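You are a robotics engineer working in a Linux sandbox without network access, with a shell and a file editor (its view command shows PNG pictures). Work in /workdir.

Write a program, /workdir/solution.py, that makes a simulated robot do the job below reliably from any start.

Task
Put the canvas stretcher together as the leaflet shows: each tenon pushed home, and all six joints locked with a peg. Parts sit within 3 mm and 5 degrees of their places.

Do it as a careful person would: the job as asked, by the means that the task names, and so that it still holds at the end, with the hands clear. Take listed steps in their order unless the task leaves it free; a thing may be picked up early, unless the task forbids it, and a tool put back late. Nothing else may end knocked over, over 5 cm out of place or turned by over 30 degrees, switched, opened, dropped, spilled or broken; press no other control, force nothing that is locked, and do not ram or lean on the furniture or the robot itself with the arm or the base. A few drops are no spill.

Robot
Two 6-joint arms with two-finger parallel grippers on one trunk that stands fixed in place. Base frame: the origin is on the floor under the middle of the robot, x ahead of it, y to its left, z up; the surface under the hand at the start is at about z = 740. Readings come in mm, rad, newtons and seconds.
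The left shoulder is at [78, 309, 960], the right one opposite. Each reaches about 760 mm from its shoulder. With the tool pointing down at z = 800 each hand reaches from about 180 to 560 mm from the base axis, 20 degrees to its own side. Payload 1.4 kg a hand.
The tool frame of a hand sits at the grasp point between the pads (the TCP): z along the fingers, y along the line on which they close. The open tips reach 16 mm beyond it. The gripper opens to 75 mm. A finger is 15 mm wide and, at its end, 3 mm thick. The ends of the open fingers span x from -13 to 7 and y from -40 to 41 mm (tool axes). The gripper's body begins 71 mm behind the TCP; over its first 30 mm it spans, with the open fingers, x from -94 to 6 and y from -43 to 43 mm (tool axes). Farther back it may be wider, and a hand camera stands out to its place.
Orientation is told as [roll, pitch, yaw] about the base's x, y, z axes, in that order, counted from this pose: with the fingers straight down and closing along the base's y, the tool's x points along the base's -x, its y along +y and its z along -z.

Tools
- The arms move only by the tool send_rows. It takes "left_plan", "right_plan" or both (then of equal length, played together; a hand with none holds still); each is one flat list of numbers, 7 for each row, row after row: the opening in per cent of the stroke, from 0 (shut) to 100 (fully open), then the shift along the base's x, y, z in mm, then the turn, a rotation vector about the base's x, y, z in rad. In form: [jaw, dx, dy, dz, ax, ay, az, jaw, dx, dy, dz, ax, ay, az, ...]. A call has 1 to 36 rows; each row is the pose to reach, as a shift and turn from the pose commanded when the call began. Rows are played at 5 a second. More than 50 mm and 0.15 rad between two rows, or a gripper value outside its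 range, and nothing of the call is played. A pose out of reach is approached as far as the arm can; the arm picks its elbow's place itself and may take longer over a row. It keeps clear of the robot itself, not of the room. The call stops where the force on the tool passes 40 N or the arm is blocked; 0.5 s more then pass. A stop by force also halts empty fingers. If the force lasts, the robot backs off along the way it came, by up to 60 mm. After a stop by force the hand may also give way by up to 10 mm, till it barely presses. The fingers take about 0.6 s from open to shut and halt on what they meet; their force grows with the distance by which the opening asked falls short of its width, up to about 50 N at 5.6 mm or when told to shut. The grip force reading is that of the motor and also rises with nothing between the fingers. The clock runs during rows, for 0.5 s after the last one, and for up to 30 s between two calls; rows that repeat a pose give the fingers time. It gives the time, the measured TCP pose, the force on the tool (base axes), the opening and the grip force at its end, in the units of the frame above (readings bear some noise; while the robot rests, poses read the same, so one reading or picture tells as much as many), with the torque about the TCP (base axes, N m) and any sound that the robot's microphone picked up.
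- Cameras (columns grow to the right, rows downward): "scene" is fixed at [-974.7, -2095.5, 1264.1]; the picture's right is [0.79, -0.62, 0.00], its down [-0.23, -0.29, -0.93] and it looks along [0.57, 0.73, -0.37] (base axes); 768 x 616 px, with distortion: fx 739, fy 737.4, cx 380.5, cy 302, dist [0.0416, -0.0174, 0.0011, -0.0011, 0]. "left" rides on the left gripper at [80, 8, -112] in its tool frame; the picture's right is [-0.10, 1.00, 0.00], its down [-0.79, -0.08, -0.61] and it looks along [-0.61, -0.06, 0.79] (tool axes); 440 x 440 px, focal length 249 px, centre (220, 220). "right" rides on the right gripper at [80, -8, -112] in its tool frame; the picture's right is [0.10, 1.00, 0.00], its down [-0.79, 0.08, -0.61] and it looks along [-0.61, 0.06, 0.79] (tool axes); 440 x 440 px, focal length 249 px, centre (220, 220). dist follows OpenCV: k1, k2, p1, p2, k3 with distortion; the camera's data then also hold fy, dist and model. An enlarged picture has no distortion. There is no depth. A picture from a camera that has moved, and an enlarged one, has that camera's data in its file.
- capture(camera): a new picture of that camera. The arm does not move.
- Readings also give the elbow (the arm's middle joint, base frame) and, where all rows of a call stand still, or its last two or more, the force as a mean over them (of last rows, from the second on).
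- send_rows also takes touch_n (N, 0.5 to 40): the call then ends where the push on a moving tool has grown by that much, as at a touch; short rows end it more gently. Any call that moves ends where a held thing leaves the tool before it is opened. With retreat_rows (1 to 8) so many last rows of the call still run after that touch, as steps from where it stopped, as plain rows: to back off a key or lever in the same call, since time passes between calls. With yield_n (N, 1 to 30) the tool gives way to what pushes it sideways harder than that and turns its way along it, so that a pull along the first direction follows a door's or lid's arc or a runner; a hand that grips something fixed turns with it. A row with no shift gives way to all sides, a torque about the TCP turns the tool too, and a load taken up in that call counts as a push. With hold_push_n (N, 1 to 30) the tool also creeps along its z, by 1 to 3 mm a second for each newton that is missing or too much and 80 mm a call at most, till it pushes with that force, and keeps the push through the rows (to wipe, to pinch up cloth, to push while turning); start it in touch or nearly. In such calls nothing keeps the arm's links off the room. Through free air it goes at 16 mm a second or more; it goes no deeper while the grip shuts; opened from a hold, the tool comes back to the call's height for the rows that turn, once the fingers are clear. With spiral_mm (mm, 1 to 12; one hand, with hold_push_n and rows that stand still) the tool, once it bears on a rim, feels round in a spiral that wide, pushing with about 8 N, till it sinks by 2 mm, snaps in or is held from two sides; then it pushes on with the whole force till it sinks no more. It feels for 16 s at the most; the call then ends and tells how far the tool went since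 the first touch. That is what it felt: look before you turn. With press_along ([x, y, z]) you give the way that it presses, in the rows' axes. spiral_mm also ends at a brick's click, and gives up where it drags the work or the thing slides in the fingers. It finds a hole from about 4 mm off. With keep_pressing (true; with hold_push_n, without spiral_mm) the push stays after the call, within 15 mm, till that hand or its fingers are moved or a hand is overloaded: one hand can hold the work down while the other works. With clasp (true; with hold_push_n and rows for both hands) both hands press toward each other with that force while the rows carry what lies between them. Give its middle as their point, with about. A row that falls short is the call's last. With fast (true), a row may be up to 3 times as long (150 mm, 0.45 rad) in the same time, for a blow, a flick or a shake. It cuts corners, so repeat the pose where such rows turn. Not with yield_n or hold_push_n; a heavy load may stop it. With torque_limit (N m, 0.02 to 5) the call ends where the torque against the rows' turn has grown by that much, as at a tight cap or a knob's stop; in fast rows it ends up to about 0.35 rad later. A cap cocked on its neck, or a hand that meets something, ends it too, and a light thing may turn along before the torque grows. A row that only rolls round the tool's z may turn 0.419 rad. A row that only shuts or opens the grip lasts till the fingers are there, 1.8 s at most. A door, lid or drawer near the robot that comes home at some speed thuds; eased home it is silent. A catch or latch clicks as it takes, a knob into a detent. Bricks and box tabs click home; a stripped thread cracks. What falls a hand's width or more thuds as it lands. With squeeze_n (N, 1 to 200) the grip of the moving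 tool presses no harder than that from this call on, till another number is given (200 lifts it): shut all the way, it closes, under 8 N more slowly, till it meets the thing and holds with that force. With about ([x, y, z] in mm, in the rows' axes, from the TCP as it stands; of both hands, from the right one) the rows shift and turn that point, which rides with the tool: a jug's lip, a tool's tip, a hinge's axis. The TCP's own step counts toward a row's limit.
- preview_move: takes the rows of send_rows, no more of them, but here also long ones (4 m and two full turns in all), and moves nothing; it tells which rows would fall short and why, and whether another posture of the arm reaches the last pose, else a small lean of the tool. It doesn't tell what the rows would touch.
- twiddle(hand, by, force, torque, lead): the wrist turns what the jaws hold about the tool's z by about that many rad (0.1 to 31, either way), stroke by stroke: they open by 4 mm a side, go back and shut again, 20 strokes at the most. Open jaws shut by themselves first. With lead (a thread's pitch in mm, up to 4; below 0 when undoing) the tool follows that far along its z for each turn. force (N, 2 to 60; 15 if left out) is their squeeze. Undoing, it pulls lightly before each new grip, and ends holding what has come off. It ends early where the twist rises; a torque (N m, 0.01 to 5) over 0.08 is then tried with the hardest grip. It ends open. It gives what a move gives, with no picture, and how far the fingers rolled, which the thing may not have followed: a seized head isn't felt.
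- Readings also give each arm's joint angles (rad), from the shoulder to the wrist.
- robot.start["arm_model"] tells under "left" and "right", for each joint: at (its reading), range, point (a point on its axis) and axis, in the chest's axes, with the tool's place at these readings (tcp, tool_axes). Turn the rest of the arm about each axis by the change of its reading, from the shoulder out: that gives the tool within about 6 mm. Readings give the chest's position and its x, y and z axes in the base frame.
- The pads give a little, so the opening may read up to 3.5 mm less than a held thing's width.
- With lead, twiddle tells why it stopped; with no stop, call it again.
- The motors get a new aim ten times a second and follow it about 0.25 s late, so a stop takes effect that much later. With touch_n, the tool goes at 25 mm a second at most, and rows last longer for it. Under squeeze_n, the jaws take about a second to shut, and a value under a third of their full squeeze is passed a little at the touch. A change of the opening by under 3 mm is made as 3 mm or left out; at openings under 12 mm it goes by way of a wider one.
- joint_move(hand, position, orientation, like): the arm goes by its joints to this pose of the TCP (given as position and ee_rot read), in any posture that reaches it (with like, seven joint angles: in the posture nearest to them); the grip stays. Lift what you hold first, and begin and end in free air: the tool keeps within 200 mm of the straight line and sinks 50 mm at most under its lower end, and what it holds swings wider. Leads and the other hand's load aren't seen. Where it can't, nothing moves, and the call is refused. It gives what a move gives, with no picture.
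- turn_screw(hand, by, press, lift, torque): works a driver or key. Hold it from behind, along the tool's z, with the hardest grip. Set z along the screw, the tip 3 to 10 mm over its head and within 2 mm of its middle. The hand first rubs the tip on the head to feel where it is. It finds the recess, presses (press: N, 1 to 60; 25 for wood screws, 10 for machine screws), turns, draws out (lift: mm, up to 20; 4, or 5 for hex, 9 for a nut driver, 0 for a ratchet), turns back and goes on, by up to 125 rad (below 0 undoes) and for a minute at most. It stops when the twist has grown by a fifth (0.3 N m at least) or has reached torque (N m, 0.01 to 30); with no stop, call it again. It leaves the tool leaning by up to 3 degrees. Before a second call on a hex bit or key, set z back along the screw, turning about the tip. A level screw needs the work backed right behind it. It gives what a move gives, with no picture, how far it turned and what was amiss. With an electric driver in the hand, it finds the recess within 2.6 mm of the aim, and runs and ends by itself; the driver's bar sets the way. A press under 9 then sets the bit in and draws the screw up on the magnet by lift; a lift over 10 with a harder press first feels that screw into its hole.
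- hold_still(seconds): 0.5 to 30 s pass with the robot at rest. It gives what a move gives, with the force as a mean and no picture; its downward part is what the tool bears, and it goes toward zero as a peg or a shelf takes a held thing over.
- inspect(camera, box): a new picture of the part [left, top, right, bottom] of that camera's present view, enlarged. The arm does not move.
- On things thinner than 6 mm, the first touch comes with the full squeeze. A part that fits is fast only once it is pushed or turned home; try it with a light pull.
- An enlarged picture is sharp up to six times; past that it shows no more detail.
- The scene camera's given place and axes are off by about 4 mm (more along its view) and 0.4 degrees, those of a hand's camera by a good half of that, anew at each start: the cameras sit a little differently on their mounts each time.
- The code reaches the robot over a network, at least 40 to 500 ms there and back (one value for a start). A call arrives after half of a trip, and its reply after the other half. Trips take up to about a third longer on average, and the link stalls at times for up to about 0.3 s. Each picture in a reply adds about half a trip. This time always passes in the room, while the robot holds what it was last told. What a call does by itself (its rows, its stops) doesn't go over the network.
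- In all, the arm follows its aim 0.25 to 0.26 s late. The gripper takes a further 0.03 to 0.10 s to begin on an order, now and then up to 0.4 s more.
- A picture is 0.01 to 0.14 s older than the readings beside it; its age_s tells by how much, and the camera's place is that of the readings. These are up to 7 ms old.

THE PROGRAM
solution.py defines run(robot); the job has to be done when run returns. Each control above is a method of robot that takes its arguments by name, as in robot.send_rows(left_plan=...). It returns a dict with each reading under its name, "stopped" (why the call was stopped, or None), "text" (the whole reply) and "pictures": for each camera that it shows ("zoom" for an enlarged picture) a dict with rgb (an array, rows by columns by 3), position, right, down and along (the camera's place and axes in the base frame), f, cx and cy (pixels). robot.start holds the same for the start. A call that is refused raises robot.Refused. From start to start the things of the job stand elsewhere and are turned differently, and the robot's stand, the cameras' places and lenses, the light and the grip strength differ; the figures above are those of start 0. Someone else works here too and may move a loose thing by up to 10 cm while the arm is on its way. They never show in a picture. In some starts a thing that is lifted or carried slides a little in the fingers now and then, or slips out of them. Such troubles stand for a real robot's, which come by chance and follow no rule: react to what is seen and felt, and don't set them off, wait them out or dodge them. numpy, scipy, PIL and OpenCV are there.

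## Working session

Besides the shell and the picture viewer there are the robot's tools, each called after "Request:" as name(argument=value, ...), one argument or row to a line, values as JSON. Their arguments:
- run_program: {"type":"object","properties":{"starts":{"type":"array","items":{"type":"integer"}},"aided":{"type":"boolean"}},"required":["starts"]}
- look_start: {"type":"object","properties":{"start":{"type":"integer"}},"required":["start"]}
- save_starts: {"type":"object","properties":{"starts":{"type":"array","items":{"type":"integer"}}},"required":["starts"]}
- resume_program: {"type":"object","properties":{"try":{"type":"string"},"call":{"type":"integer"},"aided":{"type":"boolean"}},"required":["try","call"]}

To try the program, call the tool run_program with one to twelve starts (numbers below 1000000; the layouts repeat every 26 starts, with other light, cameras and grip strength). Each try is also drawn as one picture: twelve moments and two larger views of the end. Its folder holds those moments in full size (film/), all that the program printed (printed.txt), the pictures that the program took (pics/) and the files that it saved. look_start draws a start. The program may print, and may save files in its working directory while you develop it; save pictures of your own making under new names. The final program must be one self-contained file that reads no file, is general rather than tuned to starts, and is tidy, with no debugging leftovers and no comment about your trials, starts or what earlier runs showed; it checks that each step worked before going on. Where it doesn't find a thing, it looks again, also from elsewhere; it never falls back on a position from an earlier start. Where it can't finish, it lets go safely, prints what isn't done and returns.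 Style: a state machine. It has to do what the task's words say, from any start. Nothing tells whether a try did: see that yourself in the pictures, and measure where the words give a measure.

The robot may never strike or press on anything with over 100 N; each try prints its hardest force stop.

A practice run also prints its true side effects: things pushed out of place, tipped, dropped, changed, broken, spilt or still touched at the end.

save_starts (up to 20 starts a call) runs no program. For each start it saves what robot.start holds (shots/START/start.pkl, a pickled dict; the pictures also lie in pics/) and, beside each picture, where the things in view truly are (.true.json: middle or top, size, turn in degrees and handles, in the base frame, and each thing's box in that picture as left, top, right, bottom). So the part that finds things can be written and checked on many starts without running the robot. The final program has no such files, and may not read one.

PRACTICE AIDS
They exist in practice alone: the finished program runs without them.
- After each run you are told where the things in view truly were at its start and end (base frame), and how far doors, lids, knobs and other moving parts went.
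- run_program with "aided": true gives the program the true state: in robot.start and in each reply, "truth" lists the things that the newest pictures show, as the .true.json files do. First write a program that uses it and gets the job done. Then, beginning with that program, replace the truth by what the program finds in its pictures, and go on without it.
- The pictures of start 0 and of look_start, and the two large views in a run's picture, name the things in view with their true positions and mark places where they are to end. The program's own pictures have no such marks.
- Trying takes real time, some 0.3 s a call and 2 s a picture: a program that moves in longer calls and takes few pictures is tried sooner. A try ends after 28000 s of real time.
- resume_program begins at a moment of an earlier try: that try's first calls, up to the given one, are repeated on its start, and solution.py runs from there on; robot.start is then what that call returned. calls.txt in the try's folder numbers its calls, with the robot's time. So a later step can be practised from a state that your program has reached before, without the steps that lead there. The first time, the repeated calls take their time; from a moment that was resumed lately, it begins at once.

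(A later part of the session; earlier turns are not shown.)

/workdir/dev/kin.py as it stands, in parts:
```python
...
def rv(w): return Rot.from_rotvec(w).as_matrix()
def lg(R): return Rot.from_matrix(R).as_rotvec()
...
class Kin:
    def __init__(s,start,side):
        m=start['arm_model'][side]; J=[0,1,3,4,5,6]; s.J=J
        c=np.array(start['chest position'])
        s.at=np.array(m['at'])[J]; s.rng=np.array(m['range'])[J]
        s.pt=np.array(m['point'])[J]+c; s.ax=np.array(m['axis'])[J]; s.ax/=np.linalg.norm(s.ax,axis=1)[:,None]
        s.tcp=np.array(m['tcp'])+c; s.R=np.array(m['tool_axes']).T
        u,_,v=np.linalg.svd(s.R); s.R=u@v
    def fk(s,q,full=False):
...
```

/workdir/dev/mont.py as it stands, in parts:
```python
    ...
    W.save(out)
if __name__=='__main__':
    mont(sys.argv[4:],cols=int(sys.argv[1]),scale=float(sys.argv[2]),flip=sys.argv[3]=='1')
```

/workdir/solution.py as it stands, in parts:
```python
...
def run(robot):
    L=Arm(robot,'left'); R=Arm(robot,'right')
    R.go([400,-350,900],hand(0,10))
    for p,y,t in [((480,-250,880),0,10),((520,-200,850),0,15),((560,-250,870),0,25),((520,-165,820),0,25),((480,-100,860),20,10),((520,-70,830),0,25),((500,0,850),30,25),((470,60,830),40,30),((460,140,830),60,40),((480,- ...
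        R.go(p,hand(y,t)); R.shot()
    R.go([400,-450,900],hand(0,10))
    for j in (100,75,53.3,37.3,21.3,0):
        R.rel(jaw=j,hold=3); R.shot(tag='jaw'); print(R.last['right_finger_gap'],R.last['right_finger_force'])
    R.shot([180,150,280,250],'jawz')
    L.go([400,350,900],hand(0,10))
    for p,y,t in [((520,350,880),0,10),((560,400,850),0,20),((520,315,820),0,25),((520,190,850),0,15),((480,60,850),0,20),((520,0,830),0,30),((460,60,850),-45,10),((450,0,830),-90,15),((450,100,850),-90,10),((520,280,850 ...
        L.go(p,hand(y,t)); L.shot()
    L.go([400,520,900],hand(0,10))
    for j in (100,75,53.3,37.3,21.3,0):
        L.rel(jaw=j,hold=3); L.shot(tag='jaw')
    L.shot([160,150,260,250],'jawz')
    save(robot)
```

View /tmp/m.png

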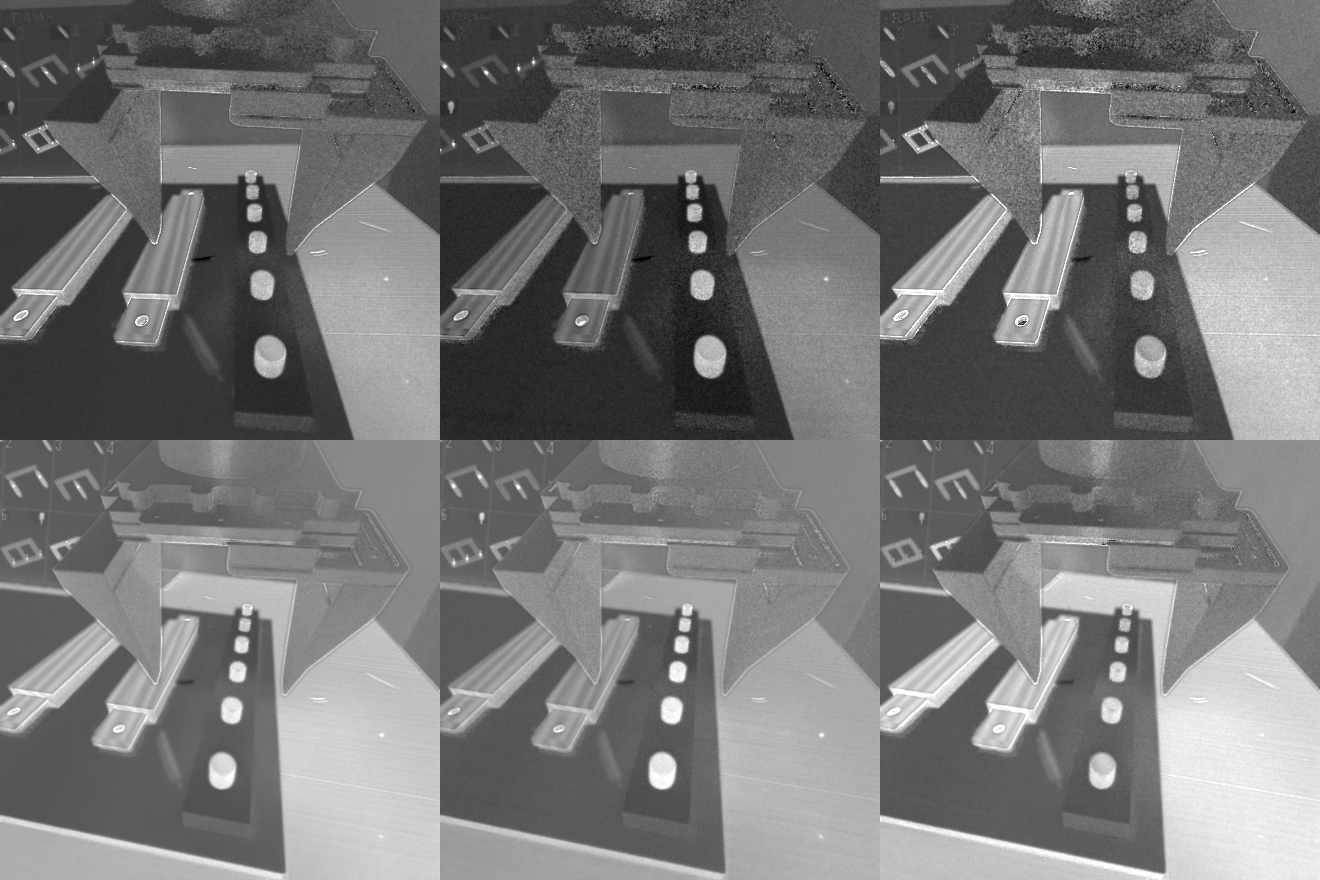

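```bash
cd /workdir; cat > dev/vis0.py <<'E'
import cv2, numpy as np
from kin import *
def skew(v): return np.array([[0,-v[2],v[1]],[v[2],0,-v[0]],[-v[1],v[0],0.]])
def pose(R=None,p=(0,0,0)):
    T=np.eye(4); T[:3,3]=p
    if R is not None: T[:3,:3]=R
    return T
def flat(x,y,z,yaw): return pose(rv([0,0,yaw]),(x,y,z))
def inv(T): return pose(T[:3,:3].T,-T[:3,:3].T@T[:3,3])
def apply(T,P): return np.asarray(P,float)@T[:3,:3].T+T[:3,3]
TABLE,GREY,RACK,WOOD,PEG=range(5)
class Shape:
    def __init__(s,stuff,boxes,holes=(),hole_r=4.6,step=2.0):
        s.stuff=stuff; s.boxes=[(np.array(c,float),np.array(h,float)) for c,h in boxes]; s.holes=np.array(holes,float).reshape(-1,3)
        P=[];D=[];E=[]
        e=0
        for c,h in s.boxes:
            for a in range(3):
                b,d=(a+1)%3,(a+2)%3
                n=max(2,int(round(2*h[a]/step)))
                for sb in(-1,1):
                    for sd in(-1,1):
                        q=np.tile(c,(n,1)); q[:,a]+=h[a]*((np.arange(n)+.5)*2/n-1); q[:,b]+=sb*h[b]; q[:,d]+=sd*h[d]
                        P.append(q); D.append(np.tile(np.eye(3)[a]*2*h[a]/n,(n,1))); E.append(np.full(n,e)); e+=1
        t=np.arange(20)*np.pi/10
        for k,c in enumerate(s.holes):
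            P.append(c+hole_r*np.c_[np.cos(t),np.sin(t),0*t]); D.append(hole_r*np.pi/10*np.c_[-np.sin(t),np.cos(t),0*t]); E.append(np.full(20,-1-k))
        s.P=np.vstack(P); s.D=np.vstack(D); s.E=np.hstack(E)
def member(w,tw): return Shape(WOOD,[((0,0,0),(80,w,9)),((95,0,0),(15,tw,4)),((-95,0,0),(15,tw,4))],[(-97,0,4),(97,0,4)])
SH={'board':Shape(GREY,[((0,0,0),(160,430,6))],step=4),'rack':Shape(RACK,[((0,0,0),(150,16,9))],step=3),
 'long':Shape(WOOD,[((0,0,0),(20,150,9))],[(3,-130,9),(3,0,9),(3,130,9)]),'short':member(20,14),'brace':member(14,10),
 'peg':Shape(PEG,[((0,0,7),(7,7,7))])}
t=np.arange(32)*np.pi/16
PEGPTS=np.vstack([np.c_[r*np.cos(t),r*np.sin(t),z+0*t] for r,z in((8,0),(8,12),(6.8,14))])
FING=np.array([(5.5,1,16),(-7,-0.5,12),(-60,0,-40),(0,9,-7),(3,26,-48),(6,25,-70),(-60,20,-70)],float)
class Pic:
    def __init__(s,c,side,gap,mount):
        s.f,s.c=c['f'],np.array([c['cx'],c['cy']])-0.5; s.zoom=c['f']/249.1
        C=np.array([c['right'],c['down'],c['along']]).T; u,_,v=np.linalg.svd(C); s.read=pose(u@v,c['position'])
        s.rgb=c['rgb']; g=cv2.GaussianBlur(c['rgb'].astype(np.float32),(0,0),0.7); L=np.log(g+14)
        s.ch=np.dstack([L[...,0]-L[...,2],L[...,0]-L[...,1],np.log(g@np.float32([.3,.5,.2])+30),(g[...,0]-g[...,2])/255])
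        s.h,s.w=g.shape[:2]
        m=np.zeros((s.h,s.w),np.uint8); Ti=inv(mount)
        for sg in(-1,1):
            uv,_=s.project(apply(Ti,(FING+[0,gap/2,0])*[1,sg,1])); cv2.fillConvexPoly(m,cv2.convexHull(uv.astype(np.int32)),1)
        v=int(s.c[1]+s.f*0.31); m[max(v,0):]=1
        s.free=cv2.distanceTransform(1-m,cv2.DIST_L2,3)>7*s.zoom
    def project(s,X):
        z=np.maximum(X[...,2],1e-3); return X[...,:2]/z[...,None]*s.f+s.c,X[...,2]
    def rays(s,uv): return np.c_[(uv-s.c)/s.f,np.ones(len(uv))]
    def inside(s,uv,m=3):
        ok=(uv[...,0]>m)&(uv[...,0]<s.w-1-m)&(uv[...,1]>m)&(uv[...,1]<s.h-1-m)
        i=np.where(ok[...,None],uv,0).round().astype(int)
        return ok&s.free[i[...,1],i[...,0]]
    def sample(s,uv):
        return cv2.remap(s.ch,uv[...,0].astype(np.float32),uv[...,1].astype(np.float32),cv2.INTER_LINEAR,borderMode=cv2.BORDER_REPLICATE)
def cast(items,rays):
    """items: (kind, part->camera).  gives depth, part, stuff, is top face"""
    n=len(rays); depth=np.full(n,1e5); who=np.full(n,-1); stuff=np.full(n,TABLE); top=np.zeros(n,bool)
    for k,(kind,T) in enumerate(items):
        d=rays@T[:3,:3]; o=-T[:3,:3].T@T[:3,3]; d=np.where(np.abs(d)<1e-9,1e-9,d); sh=SH[kind]
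        for c,h in sh.boxes:
            if kind=='peg':
                a=(d[:,:2]**2).sum(1); b=d[:,:2]@o[:2]/a; q=b*b-(o[:2]@o[:2]-64)/a; r=np.sqrt(np.maximum(q,0))
                t1=(0-o[2])/d[:,2]; t2=(13.5-o[2])/d[:,2]; lo=np.maximum(-b-r,np.minimum(t1,t2)); hi=np.minimum(-b+r,np.maximum(t1,t2))
                hit=(q>0)&(lo<hi)&(lo>0)&(lo<depth); up=np.zeros(n,bool)
            else:
                t1=(c-h-o)/d; t2=(c+h-o)/d; near=np.minimum(t1,t2); lo=near.max(1); hi=np.maximum(t1,t2).min(1)
                hit=(lo<hi)&(lo>0)&(lo<depth); up=near.argmax(1)==2
            depth[hit]=lo[hit]; who[hit]=k; top[hit]=up[hit]; stuff[hit]=np.where(up[hit],GREY,TABLE) if kind=='board' else sh.stuff
    return depth,who,stuff,top
WARM,BRIGHT,ANY,RED,HOLE=range(5)
def edges(pic,items):
    """visible edge samples: part, local point, image normal (toward warm/bright side), type, weight"""
    K=[];P=[];X=[];D=[];E=[]
    for k,(kind,T) in enumerate(items):
        if kind=='peg':
            x=apply(T,PEGPTS)
            if x[:,2].min()<20: continue
            i=cv2.convexHull(pic.project(x)[0].astype(np.float32),returnPoints=False).ravel(); a=PEGPTS[i]; b=np.roll(a,-1,0); p=[];d=[]
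            for a1,b1 in zip(a,b):
                n=max(1,int(np.linalg.norm(b1-a1)/1.6)); p+=[a1+(b1-a1)*(j+.5)/n for j in range(n)]; d+=[(b1-a1)/n]*n
            p=np.array(p);d=np.array(d);e=np.zeros(len(p),int)
        else: sh=SH[kind]; p,d,e=sh.P,sh.D,sh.E
        x=apply(T,p); uv,z=pic.project(x); ok=(z>20)&pic.inside(uv)
        K.append(np.full(ok.sum(),k));P.append(p[ok]);X.append(x[ok]);D.append(d[ok]@T[:3,:3].T);E.append(e[ok])
    K,P,X,D,E=[np.concatenate(a) for a in(K,P,X,D,E)]
    uv,z=pic.project(X); t=pic.project(X+D/2)[0]-pic.project(X-D/2)[0]; ln=np.linalg.norm(t,axis=1)+1e-9; n=np.c_[-t[:,1],t[:,0]]/ln[:,None]
    off=np.maximum(1.2,0.7*pic.f/z)[:,None]
    d0=cast(items,pic.rays(uv))[0]
    _,w1,s1,t1=cast(items,pic.rays(uv+n*off)); _,w2,s2,t2=cast(items,pic.rays(uv-n*off))
    ispeg=np.array([k=='peg' for k,_ in items])[K]
    seen=(d0>z-np.where(ispeg,8,0.5))&((w1==K)|(w2==K))
    g1=(s1==GREY)|(s1==RACK); g2=(s2==GREY)|(s2==RACK)
    typ=np.full(len(K),-1); sg=np.ones(len(K)); wt=np.ones(len(K))
    m=g1!=g2; typ[m]=WARM; sg[m&g1]=-1; wt[m&~np.where(g1,t2,t1)&~ispeg&(np.where(g1,s2,s1)==WOOD)]=0.25
    m=(s1==WOOD)&(s2==WOOD)&(t1!=t2)&(np.where(t1,w1,w2)==K)&(P[:,2]>8); typ[m]=BRIGHT; sg[m&t2]=-1
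    m=g1&g2&((s1!=s2)|(t1!=t2))&(P[:,2]>0); typ[m]=ANY; wt[m]=0.3
    m=((s1==PEG)&(s2==WOOD))|((s2==PEG)&(s1==WOOD)); typ[m]=RED; sg[m&(s2==PEG)]=-1
    m=E<0; typ[m]=np.where((w1==K)&(w2==K)&t1&t2,HOLE,-1)[m]; sg[m]=1; wt[m]=1.5
    typ[((s1==PEG)|(s2==PEG))&~ispeg]=-1
    ok=seen&(typ>=0)
    return dict(k=K[ok],P=P[ok],uv=uv[ok],z=z[ok],n=(n*sg[:,None])[ok],typ=typ[ok],w=(wt*np.minimum(1,ln/5))[ok],e=E[ok])
def match(pic,ed,reach):
    """offset along the normal of the best edge, and whether one was found"""
    step=max(0.5,reach/24); b=max(2,int(round(1.0*pic.zoom**.5/step))); m=int(np.ceil(reach/step))
    s=np.arange(-m-2*b,m+2*b+1)*step
    uv=ed['uv'][:,None]+s[None,:,None]*ed['n'][:,None]; tg=ed['n'][:,None,::-1]*[1,-1]
    v=(pic.sample(uv)+pic.sample(uv+tg)+pic.sample(uv-tg))/3
    def diff(k): return v[:,2*b+k:len(s)-2*b+k]-v[:,2*b-k:len(s)-2*b-k]
    near,far=diff(b),diff(2*b); t=ed['typ'][:,None]
    sc=np.select([t==WARM,t==ANY,t==RED],[np.clip(far[...,0]/0.25,0,1)*(near[...,0]+3*near[...,3]).clip(0)/2,np.abs(near[...,2]),
        np.clip(far[...,1]/0.1,0,1)*(2*near[...,1]-near[...,2]).clip(0)],near[...,2])
    sc=sc*pic.inside(uv[:,2*b:-2*b],1)
    s=s[2*b:-2*b]; peak=np.zeros_like(sc,bool); peak[:,1:-1]=(sc[:,1:-1]>=sc[:,:-2])&(sc[:,1:-1]>sc[:,2:])
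    i=(np.sqrt(sc.clip(0))*peak*np.exp(-0.5*(s/reach)**2)).argmax(1); r=np.arange(len(i)); j=i.clip(1,len(s)-2)
    a,c,d=sc[r,j-1],sc[r,j],sc[r,j+1]
    ok=peak[r,i]&(c>np.where(ed['typ']==ANY,0.04,0.06))
    return s[j]+step*0.5*(a-d)/np.minimum(a-2*c+d,-1e-9)*ok,ok
def draw(pic,ed,off=None,ok=None,sc=2):
    im=cv2.resize(pic.rgb,None,fx=sc,fy=sc,interpolation=cv2.INTER_CUBIC).copy()
    col=[(0,255,0),(0,0,255),(255,255,0),(0,255,255),(255,0,255)]
    for i,(uv,t) in enumerate(zip(ed['uv'],ed['typ'])):
        p=((uv+.5)*sc-.5).round().astype(int); c=col[t] if ok is None or ok[i] else (255,0,0)
        im[max(p[1],0):p[1]+1,max(p[0],0):p[0]+1]=c
        if sc>=2: cv2.circle(im,tuple(map(int,p)),1,c,-1)
    return im[::-1,::-1]
MOUNT={'left':pose(rv(np.radians([-28.47,-31.33,91.76])),(79.5,7.9,-112)),'right':pose(rv(np.radians([-30.6,-27.7,81.1])),(79.6,-7.8,-111.7))}
E
cat > dev/calib.py <<'E'
import sys,pickle; sys.path.insert(0,'/workdir/dev')
from vis0 import *
np.set_printoptions(precision=2,suppress=True,linewidth=170)
def world(truth,bd):
    W=[('board',flat(*bd[:2],746,bd[2])),('rack',flat(*bd[:2],761,bd[2])@flat(0,-390,0,0))]
    B=flat(*bd[:2],761,bd[2])
    for k,x,y,a in [('long',-115,0,0),('long',0,255,-np.pi/2),('short',0,-225,0),('short',0,-310,0),('brace',0,345,0)]: W.append((k,B@flat(x,y,0,a)))
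    for i in range(6): W.append(('peg',B@flat(-125+50*i,-390,9,0)))
    return W
def fit(pic,W,T,reaches=(30,20,12,7,4,2.5,2.5)):
    T0=T.copy()
    for reach in reaches:
        items=[(k,inv(T)@P) for k,P in W]; ed=edges(pic,items); off,ok=match(pic,ed,reach)
        if reach>10: ok&=ed['typ']==WARM
        tgt=ed['uv']+off[:,None]*ed['n']; Xw=np.array([apply(W[k][1],p) for k,p in zip(ed['k'],ed['P'])])
        for it in range(4):
            X=apply(inv(T),Xw); uv,z=pic.project(X); r=((tgt-uv)*ed['n']).sum(1)
            g=np.c_[ed['n'],-(ed['n']*X[:,:2]).sum(1)/z]*(pic.f/z)[:,None]; gw=g@T[:3,:3].T
            J=-np.c_[gw,np.cross(Xw-T[:3,3],gw)]
            w=ed['w']*ok/(1+(r/(0.2*reach))**2)/(0.25*reach)**2
            e=np.r_[T[:3,3]-T0[:3,3],lg(T[:3,:3]@T0[:3,:3].T)]; Pi=np.diag(1/np.array([10,10,10,.08,.08,.08])**2)
            H=J.T@(J*w[:,None])+Pi; d=np.linalg.solve(H,J.T@(w*r)-Pi@e)
            T=pose(rv(d[3:])@T[:3,:3],T[:3,3]+d[:3])
    return T,ed,r,ok,np.linalg.inv(H)
if __name__=='__main__':
  out=[]
  for n,bd in (('006_start1',(566,39,np.radians(-2.0))),('006_start24',(565,60,0))):
    D=pickle.load(open(f'runs/{n}/log.pkl','rb')); W=world(None,bd); ims=[]
    if n=='006_start24': W[3]=('long',flat(573,252,761,np.radians(-85)))
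    for l in D['log']:
        if l['tag']: continue
        sd=l['side']; pic=Pic(l['pic'],sd,l['read'][sd+'_finger_gap'],MOUNT[sd])
        T,ed,r,ok,C=fit(pic,W,pic.read)
        A=T@inv(MOUNT[sd]); B=pic.read@inv(MOUNT[sd])
        print(n,sd,B[:3,3].round(),A[:3,3]-B[:3,3],np.degrees(lg(A[:3,:3]@B[:3,:3].T)),len(r),'%.2f %.2f'%((ok&(abs(r)<1)).mean(),np.median(abs(r))),np.sqrt(np.diag(C))[:3])
        ims.append(draw(pic,ed,r,ok&(abs(r)<1))[260:]); out.append(dict(n=n,l=l,T=T,C=C,ed=ed,r=r,ok=ok,W=W))
    cv2.imwrite(f'/tmp/{n}.png',np.vstack([np.hstack([ims[0],ims[3]]),np.hstack([ims[12],ims[15]])])[...,::-1])
  pickle.dump(out,open('/tmp/cal.pkl','wb'))
E
time python3 dev/calib.py
```

```text
006_start1 right [ 482. -252.  881.] [-2.33  0.58 -1.05] [ 2.69 -0.59 -3.63] 1207 0.81 0.32 [0.18 0.29 0.15]
006_start1 right [ 521. -199.  851.] [-1.92 -1.01 -1.48] [ 2.89 -0.26 -3.33] 1105 0.79 0.31 [0.12 0.16 0.14]
006_start1 right [ 557. -248.  866.] [-2.41 -0.86 -1.61] [ 3.25 -0.54 -2.72] 881 0.83 0.28 [0.25 0.2  0.18]
006_start1 right [ 524. -165.  824.] [-1.28 -1.   -1.76] [ 3.24 -0.05 -2.56] 765 0.83 0.29 [0.08 0.13 0.14]
006_start1 right [ 481. -103.  860.] [-2.55 -0.86 -2.49] [ 2.48  0.48 -3.58] 1167 0.85 0.25 [0.15 0.15 0.19]
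006_start1 right [520. -69. 831.] [-0.85 -1.43 -2.38] [ 3.04  0.56 -2.85] 553 0.90 0.22 [0.09 0.16 0.38]
006_start1 right [500.   0. 849.] [-1.68 -3.43 -3.47] [ 2.79  1.17 -2.83] 910 0.84 0.35 [0.13 0.34 0.24]
006_start1 right [471.  60. 832.] [-1.97 -1.91 -4.01] [ 2.43  1.65 -2.33] 1094 0.95 0.22 [0.1  0.26 0.2 ]
006_start1 right [459. 139. 828.] [-1.39 -4.73 -4.39] [ 1.87  2.31 -1.9 ] 949 0.91 0.34 [0.13 0.49 0.18]
006_start1 right [477. -77. 845.] [-4.86 -2.01 -2.25] [ 2.03  1.2  -3.36] 420 0.90 0.19 [0.32 0.34 0.47]
006_start1 right [ 480. -198.  852.] [-5.02 -2.57 -1.26] [ 2.14  0.64 -3.8 ] 941 0.89 0.26 [0.29 0.21 0.33]
006_start1 right [ 451. -203.  848.] [-0.55  1.98 -1.26] [ 2.51 -0.51 -3.52] 998 0.84 0.32 [0.15 0.28 0.23]
006_start1 right [ 469. -322.  831.] [-2.73  1.46  0.01] [ 3.07 -0.87 -3.09] 1203 0.68 0.39 [0.15 0.21 0.17]
006_start1 right [ 602. -301.  834.] [-2.83 -3.   -0.09] [ 3.52 -0.68 -2.13] 751 0.74 0.30 [0.18 0.14 0.12]
006_start1 right [ 480. -250.  875.] [-2.41  0.38 -1.36] [ 2.69 -0.52 -3.67] 1187 0.81 0.31 [0.17 0.29 0.14]
006_start1 left [520. 350. 879.] [-0.15  0.4   2.11] [ 0.19 -1.38 -0.16] 979 0.93 0.30 [0.3  0.29 0.22]
006_start1 left [560. 398. 851.] [-0.3  -2.13  1.34] [ 0.32 -1.52 -0.2 ] 712 0.92 0.22 [0.16 0.24 0.19]
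006_start1 left [519. 316. 817.] [-1.36 -0.98  4.51] [ 0.02 -0.88 -0.19] 781 0.71 0.40 [0.12 0.14 0.19]
006_start1 left [519. 189. 853.] [-1.48 -1.44  2.43] [-0.14 -1.23 -0.31] 679 0.89 0.21 [0.12 0.16 0.25]
006_start1 left [479.  59. 851.] [-2.61 -1.96  0.54] [-0.32 -1.23 -0.47] 975 0.94 0.29 [0.08 0.25 0.22]
006_start1 left [520.   1. 830.] [-3.9   0.13  1.91] [-0.25 -0.84 -0.39] 509 0.83 0.23 [0.15 0.36 0.48]
006_start1 left [458.  59. 848.] [-2.49 -0.73  0.21] [-0.25 -1.32 -0.49] 651 0.88 0.28 [0.17 0.61 0.35]
006_start1 left [452.   1. 830.] [-0.32  2.39 -0.38] [-0.22 -1.17 -0.18] 732 0.77 0.34 [0.19 0.3  0.35]
006_start1 left [447.  98. 848.] [-0.67  0.64 -0.05] [-0.35 -1.22 -0.41] 544 0.87 0.28 [0.32 0.49 0.46]
006_start1 left [519. 278. 855.] [ 1.06 -3.86  2.62] [-0.2  -1.32 -0.43] 965 0.91 0.26 [0.42 0.18 0.36]
006_start1 left [482. 281. 827.] [ 1.88 -2.46  1.81] [-0.28 -1.54 -0.25] 851 0.91 0.22 [0.38 0.23 0.42]
006_start1 left [517. 350. 884.] [ 0.22 -1.43  2.01] [ 0.25 -1.37 -0.42] 1005 0.92 0.31 [0.29 0.28 0.22]
006_start24 right [ 480. -248.  879.] [-3.66 -2.73  2.7 ] [-1.54  1.12  3.83] 1173 0.75 0.45 [0.2  0.37 0.17]
006_start24 right [ 519. -201.  851.] [-3.75 -4.26  1.52] [-2.03  1.16  3.64] 1232 0.76 0.38 [0.15 0.18 0.14]
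006_start24 right [ 560. -249.  866.] [-5.24 -2.03 -0.16] [-2.53  1.19  3.55] 886 0.81 0.33 [0.17 0.23 0.16]
006_start24 right [ 522. -164.  823.] [-3.84 -4.18 -0.54] [-3.02  1.14  3.62] 873 0.74 0.36 [0.1  0.17 0.12]
006_start24 right [ 478. -100.  861.] [-1.07 -6.44  0.86] [-2.34  0.67  3.84] 1154 0.79 0.33 [0.16 0.28 0.2 ]
006_start24 right [522. -68. 832.] [-3.38 -6.25 -0.84] [-3.29  1.13  3.55] 722 0.77 0.27 [0.09 0.15 0.25]
006_start24 right [498.  -2. 848.] [ 0.12 26.95 -5.42] [-1.31 -0.96  4.13] 949 0.35 1.05 [0.17 1.2  0.31]
006_start24 right [469.  61. 831.] [ 2.23 -9.83 -5.9 ] [-3.71 -0.9   3.29] 1062 0.52 0.54 [0.11 0.33 0.24]
006_start24 right [461. 141. 830.] [ 4.94 39.74 -9.33] [-3.48 -2.01  2.77] 959 0.25 1.50 [0.17 1.03 0.28]
006_start24 right [477. -80. 847.] [ 2.98 -6.52 -0.54] [-1.92 -0.48  3.91] 489 0.81 0.27 [0.26 0.45 0.42]
006_start24 right [ 480. -198.  848.] [ 4.25 -3.71  2.04] [-0.94 -0.01  3.92] 939 0.82 0.29 [0.31 0.2  0.25]
006_start24 right [ 449. -202.  850.] [-4.9   0.24  2.28] [-1.57  1.57  4.06] 1028 0.76 0.44 [0.17 0.34 0.24]
006_start24 right [ 469. -321.  831.] [-4.17 -1.24  1.51] [-1.78  1.18  3.69] 1200 0.64 0.49 [0.12 0.23 0.21]
006_start24 right [ 599. -301.  833.] [-5.59 -3.12 -1.76] [-2.91  1.18  2.89] 812 0.70 0.40 [0.18 0.13 0.13]
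006_start24 right [ 479. -250.  876.] [-3.74 -2.51  2.48] [-1.69  1.15  3.75] 1181 0.76 0.44 [0.2  0.38 0.18]
006_start24 left [522. 351. 880.] [-1.78  1.15 -0.11] [1.31 1.65 2.5 ] 846 0.52 0.68 [0.32 0.32 0.21]
006_start24 left [558. 399. 850.] [-1.58 -0.76 -2.22] [0.61 1.81 2.56] 555 0.45 0.67 [1.34 0.31 0.45]
006_start24 left [521. 317. 816.] [-1.85  1.38 -1.7 ] [0.7  1.66 2.71] 675 0.91 0.32 [0.13 0.15 0.1 ]
006_start24 left [522. 191. 853.] [-1.57  2.66 -1.63] [1.61 0.6  2.55] 726 0.89 0.30 [0.14 0.16 0.41]
006_start24 left [481.  61. 852.] [-0.01  5.67 -1.98] [ 1.52 -0.07  2.35] 1027 0.90 0.32 [0.09 0.27 0.22]
006_start24 left [521.   1. 830.] [-0.45  6.26 -1.65] [1.14 0.01 2.49] 580 0.82 0.31 [0.09 0.39 0.42]
006_start24 left [460.  62. 845.] [ 1.02  5.29 -0.31] [2.23 0.18 2.22] 617 0.84 0.43 [0.19 0.75 0.32]
006_start24 left [452.   1. 835.] [ 2.56  5.23 -1.74] [2.56 0.3  2.4 ] 661 0.76 0.45 [0.21 0.32 0.39]
006_start24 left [448. 100. 845.] [ 1.77  7.11 -1.7 ] [1.91 0.81 2.18] 461 0.89 0.42 [0.45 1.16 0.55]
006_start24 left [522. 279. 855.] [-3.66 -0.39 -1.1 ] [1.73 0.51 1.98] 886 0.90 0.35 [0.43 0.15 0.34]
006_start24 left [480. 281. 827.] [-2.4   1.96  0.03] [ 2.09 -0.27  1.66] 706 0.87 0.42 [0.21 0.08 0.26]
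006_start24 left [523. 351. 883.] [-1.6  -0.53 -0.21] [1.48 1.68 2.41] 852 0.87 0.36 [0.26 0.3  0.15]
real	0m6.680s
user	0m6.641s
sys	0m0.235s
```

View /tmp/006_start1.png

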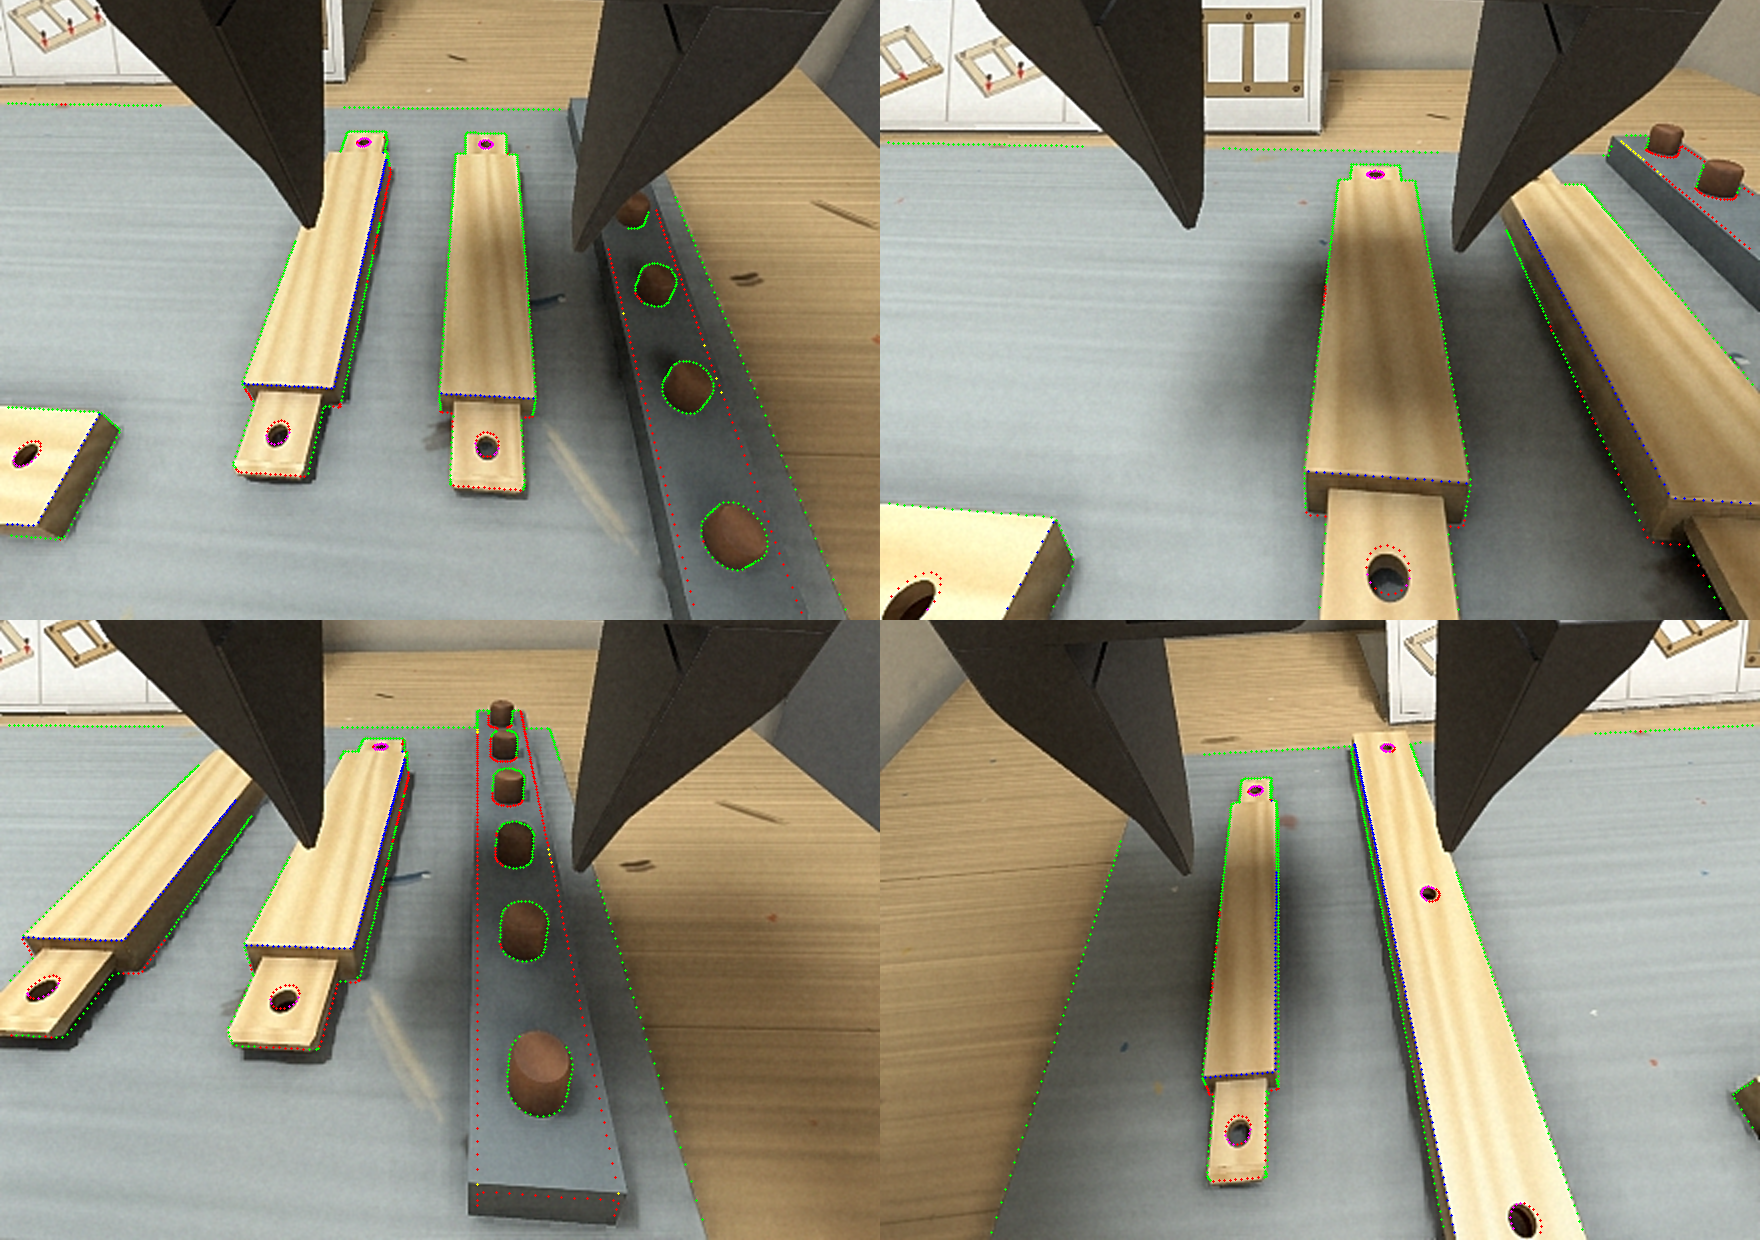

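```bash
cd /workdir; sed -i "s/(-97,0,4),(97,0,4)/(-98,0,4),(98,0,4)/; s/(3,-130,9),(3,0,9),(3,130,9)/(2,-130,9),(2,0,9),(2,130,9)/; s/hole_r=4.6/hole_r=4.3/; s/(150,16,9)/(150,18,9)/; s/((95,0,0),(15,tw,4)),((-95,0,0),(15,tw,4))/((95.5,0,0),(15.5,tw,4)),((-95.5,0,0),(15.5,tw,4))/" dev/vis0.py; python3 dev/calib.py >/dev/null; cat > /tmp/g.py <<'E'
import sys,pickle; sys.path.insert(0,'/workdir/dev')
from vis0 import *
from collections import defaultdict
from scipy.optimize import least_squares
np.set_printoptions(precision=2,suppress=True,linewidth=170)
O=pickle.load(open('/tmp/cal.pkl','rb'))
O=[o for o in O if (o['ok']&(abs(o['r'])<1)).mean()>0.62]
G=defaultdict(list)
for o in O:
    ed=o['ed'];T=o['T']
    for k,(kind,P) in enumerate(o['W']):
        for e in np.unique(ed['e'][ed['k']==k]):
            m=(ed['k']==k)&(ed['e']==e)&o['ok']&(ed['z']<220)
            if m.sum()<4: continue
            A=inv(T)@P; X=apply(A,ed['P'][m]); n=ed['n'][m]; z=X[:,2]
            g=(np.c_[n,-(n*X[:,:2]).sum(1)/z]*(249.1/z)[:,None])@A[:3,:3]
            p=ed['P'][m]
            if kind=='peg':
                G[(kind,0)].append((np.c_[(g[:,:2]*p[:,:2]).sum(1)/8,g[:,2]*(p[:,2]>7),g[:,2]*(p[:,2]<=7)],o['r'][m]))
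            elif e<0:
                c=SH[kind].holes[-1-e]; sx=1 if kind=='long' else np.sign(c[0]); sy=np.sign(c[1]) or 1
                G[(kind,'hole dx dy dr')].append((np.c_[g[:,0]*sx,g[:,1]*sy,(g[:,:2]*(p-c)[:,:2]).sum(1)/4.3],o['r'][m]))
            else:
                a=(e%12)//4
                if a==2: continue
                b=1-a; key=(kind,'box%d'%min(e//12,1),'xy'[b],'top' if p[0,2]>0 else 'bot',int(np.median(ed['typ'][m])))
                G[key].append((np.c_[g[:,b]*np.sign(p[:,b])],o['r'][m]))
for k in sorted(G,key=str):
    J=np.vstack([a for a,b in G[k]]);r=np.hstack([b for a,b in G[k]])
    x=least_squares(lambda x:J@x-r,np.zeros(J.shape[1]),loss='cauchy',f_scale=.5).x
    print(k,len(r),x,'%.2f'%np.median(abs(J@x-r)))
for n in ('006_start1','006_start24'):
  st=pickle.load(open(f'runs/{n}/log.pkl','rb'))['start']
  for sd in('right','left'):
    K=Kin(st,sd); rows=[];y=[];Ws=[]
    for o in O:
        if o['n']!=n or o['l']['side']!=sd: continue
        q=np.array(o['l']['read'][sd+'_joint angles'])[K.J]; p,R,J,P,A=K.fk(q,True)
        c=o['l']['pic']; pic=Pic(c,sd,75,MOUNT[sd]); T=o['T']; B=pic.read
        J=np.vstack([np.cross(A,B[:3,3]-P).T,A.T])
        M=np.vstack([B[:3,:3],np.zeros((3,3))])
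        rows.append(np.c_[J,M,np.vstack([np.eye(3),np.zeros((3,3))])]); y.append(np.r_[T[:3,3]-B[:3,3],lg(T[:3,:3]@B[:3,:3].T)])
    w=np.array([1,1,1,300,300,300]); Aa=np.vstack([r*w[:,None] for r in rows]); b=np.hstack([v*w for v in y])
    pr=np.diag(1/np.r_[[.05]*6,[1.5]*3,[1.]*3]**2)
    x=np.linalg.solve(Aa.T@Aa+pr,Aa.T@b); res=np.array([v-r@x for v,r in zip(y,rows)]); res[:,3:]*=57.3
    print(n,sd,np.degrees(x[:6]),x[6:],'rms',res.std(0))
    if n=='006_start1' and sd=='right': print(res)
E
python3 /tmp/g.py
```

```text
('board', 'box0', 'x', 'bot', 0) 71 [-0.61] 0.16
('board', 'box0', 'x', 'top', 0) 827 [-0.05] 0.10
('board', 'box0', 'y', 'top', 0) 317 [-0.17] 0.13
('brace', 'box0', 'x', 'top', 1) 84 [-0.05] 0.17
('brace', 'box0', 'y', 'bot', 0) 174 [-0.43] 0.35
('brace', 'box0', 'y', 'top', 0) 265 [0.3] 0.29
('brace', 'box0', 'y', 'top', 1) 136 [0.07] 0.26
('brace', 'box1', 'x', 'bot', 0) 45 [0.06] 0.75
('brace', 'box1', 'y', 'bot', 0) 71 [-0.25] 0.35
('brace', 'box1', 'y', 'top', 0) 97 [0.12] 0.31
('brace', 'hole dx dy dr') 100 [ 0.12 -0.19 -0.13] 0.13
('long', 'box0', 'x', 'bot', 0) 1504 [-0.09] 0.19
('long', 'box0', 'x', 'top', 0) 2861 [0.21] 0.29
('long', 'box0', 'x', 'top', 1) 1546 [0.18] 0.15
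('long', 'box0', 'y', 'bot', 0) 249 [-0.37] 0.20
('long', 'box0', 'y', 'top', 0) 132 [0.22] 0.30
('long', 'box0', 'y', 'top', 1) 249 [0.1] 0.10
('long', 'hole dx dy dr') 766 [-0.   -0.11 -0.34] 0.30
('peg', 0) 1199 [-0.15  0.16  1.07] 0.26
('rack', 'box0', 'x', 'top', 2) 29 [0.86] 0.20
('rack', 'box0', 'y', 'top', 0) 5 [0.06] 0.09
('rack', 'box0', 'y', 'top', 2) 683 [0.09] 0.20
('short', 'box0', 'x', 'bot', 0) 82 [-0.89] 0.31
('short', 'box0', 'x', 'top', 0) 49 [0.1] 0.23
('short', 'box0', 'x', 'top', 1) 476 [0.] 0.11
('short', 'box0', 'y', 'bot', 0) 1005 [-0.62] 0.45
('short', 'box0', 'y', 'top', 0) 1630 [0.09] 0.18
('short', 'box0', 'y', 'top', 1) 1074 [-0.] 0.13
('short', 'box1', 'x', 'bot', 0) 269 [0.2] 0.42
('short', 'box1', 'x', 'top', 0) 39 [0.87] 0.14
('short', 'box1', 'y', 'bot', 0) 318 [-0.26] 0.51
('short', 'box1', 'y', 'top', 0) 481 [0.04] 0.37
('short', 'hole dx dy dr') 568 [ 0.22 -0.01 -0.27] 0.35
006_start1 right [-1.07 -0.42  1.26 -1.42 -2.08  2.82] [ 0.89 -0.44 -0.67 -1.84 -0.74 -0.05] rms [0.67 0.8  1.1  0.22 0.12 0.1 ]
[[-0.52  0.29  0.85  0.12 -0.26 -0.13]
 [-0.2  -0.71  0.38  0.11 -0.13 -0.03]
 [-0.36 -0.07  0.05  0.15 -0.17  0.07]
 [ 1.26 -0.71  0.15  0.08 -0.07  0.2 ]
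 [-0.71 -0.16 -0.27 -0.09 -0.03 -0.08]
 [ 0.46 -0.58 -0.2  -0.12  0.09 -0.01]
 [-0.33 -1.25 -1.46 -0.14 -0.01 -0.09]
 [-0.13  0.55 -1.98 -0.38 -0.02  0.13]
 [-0.07 -0.76 -2.42 -0.58 -0.01  0.03]
 [-1.55  1.34  0.2  -0.25  0.06  0.03]
 [-0.7   1.15  1.12  0.06  0.13 -0.09]
 [ 0.15  0.58  0.42  0.07 -0.18  0.1 ]
 [ 0.89  0.71  1.56  0.22 -0.19 -0.03]
 [ 0.42 -1.33  0.97  0.2  -0.14  0.06]
 [-0.45  0.21  0.57  0.11 -0.22 -0.18]]
006_start1 left [ 0.28 -0.82  1.28 -1.76  0.15 -0.11] [-0.91 -0.99 -1.86 -1.08  1.4   0.01] rms [0.5  0.93 1.26 0.24 0.1  0.12]
006_start24 right [ 0.02  0.71 -1.    1.58  0.78 -4.14] [ 0.31 -0.28 -3.86  1.66  2.23  0.47] rms [0.73 1.02 0.43 0.2  0.16 0.13]
006_start24 left [ 0.5   0.14 -0.07  1.19  2.08  2.47] [ 2.85 -0.77 -0.36  3.21 -0.73  0.13] rms [0.59 1.33 0.76 0.13 0.15 0.1 ]
```

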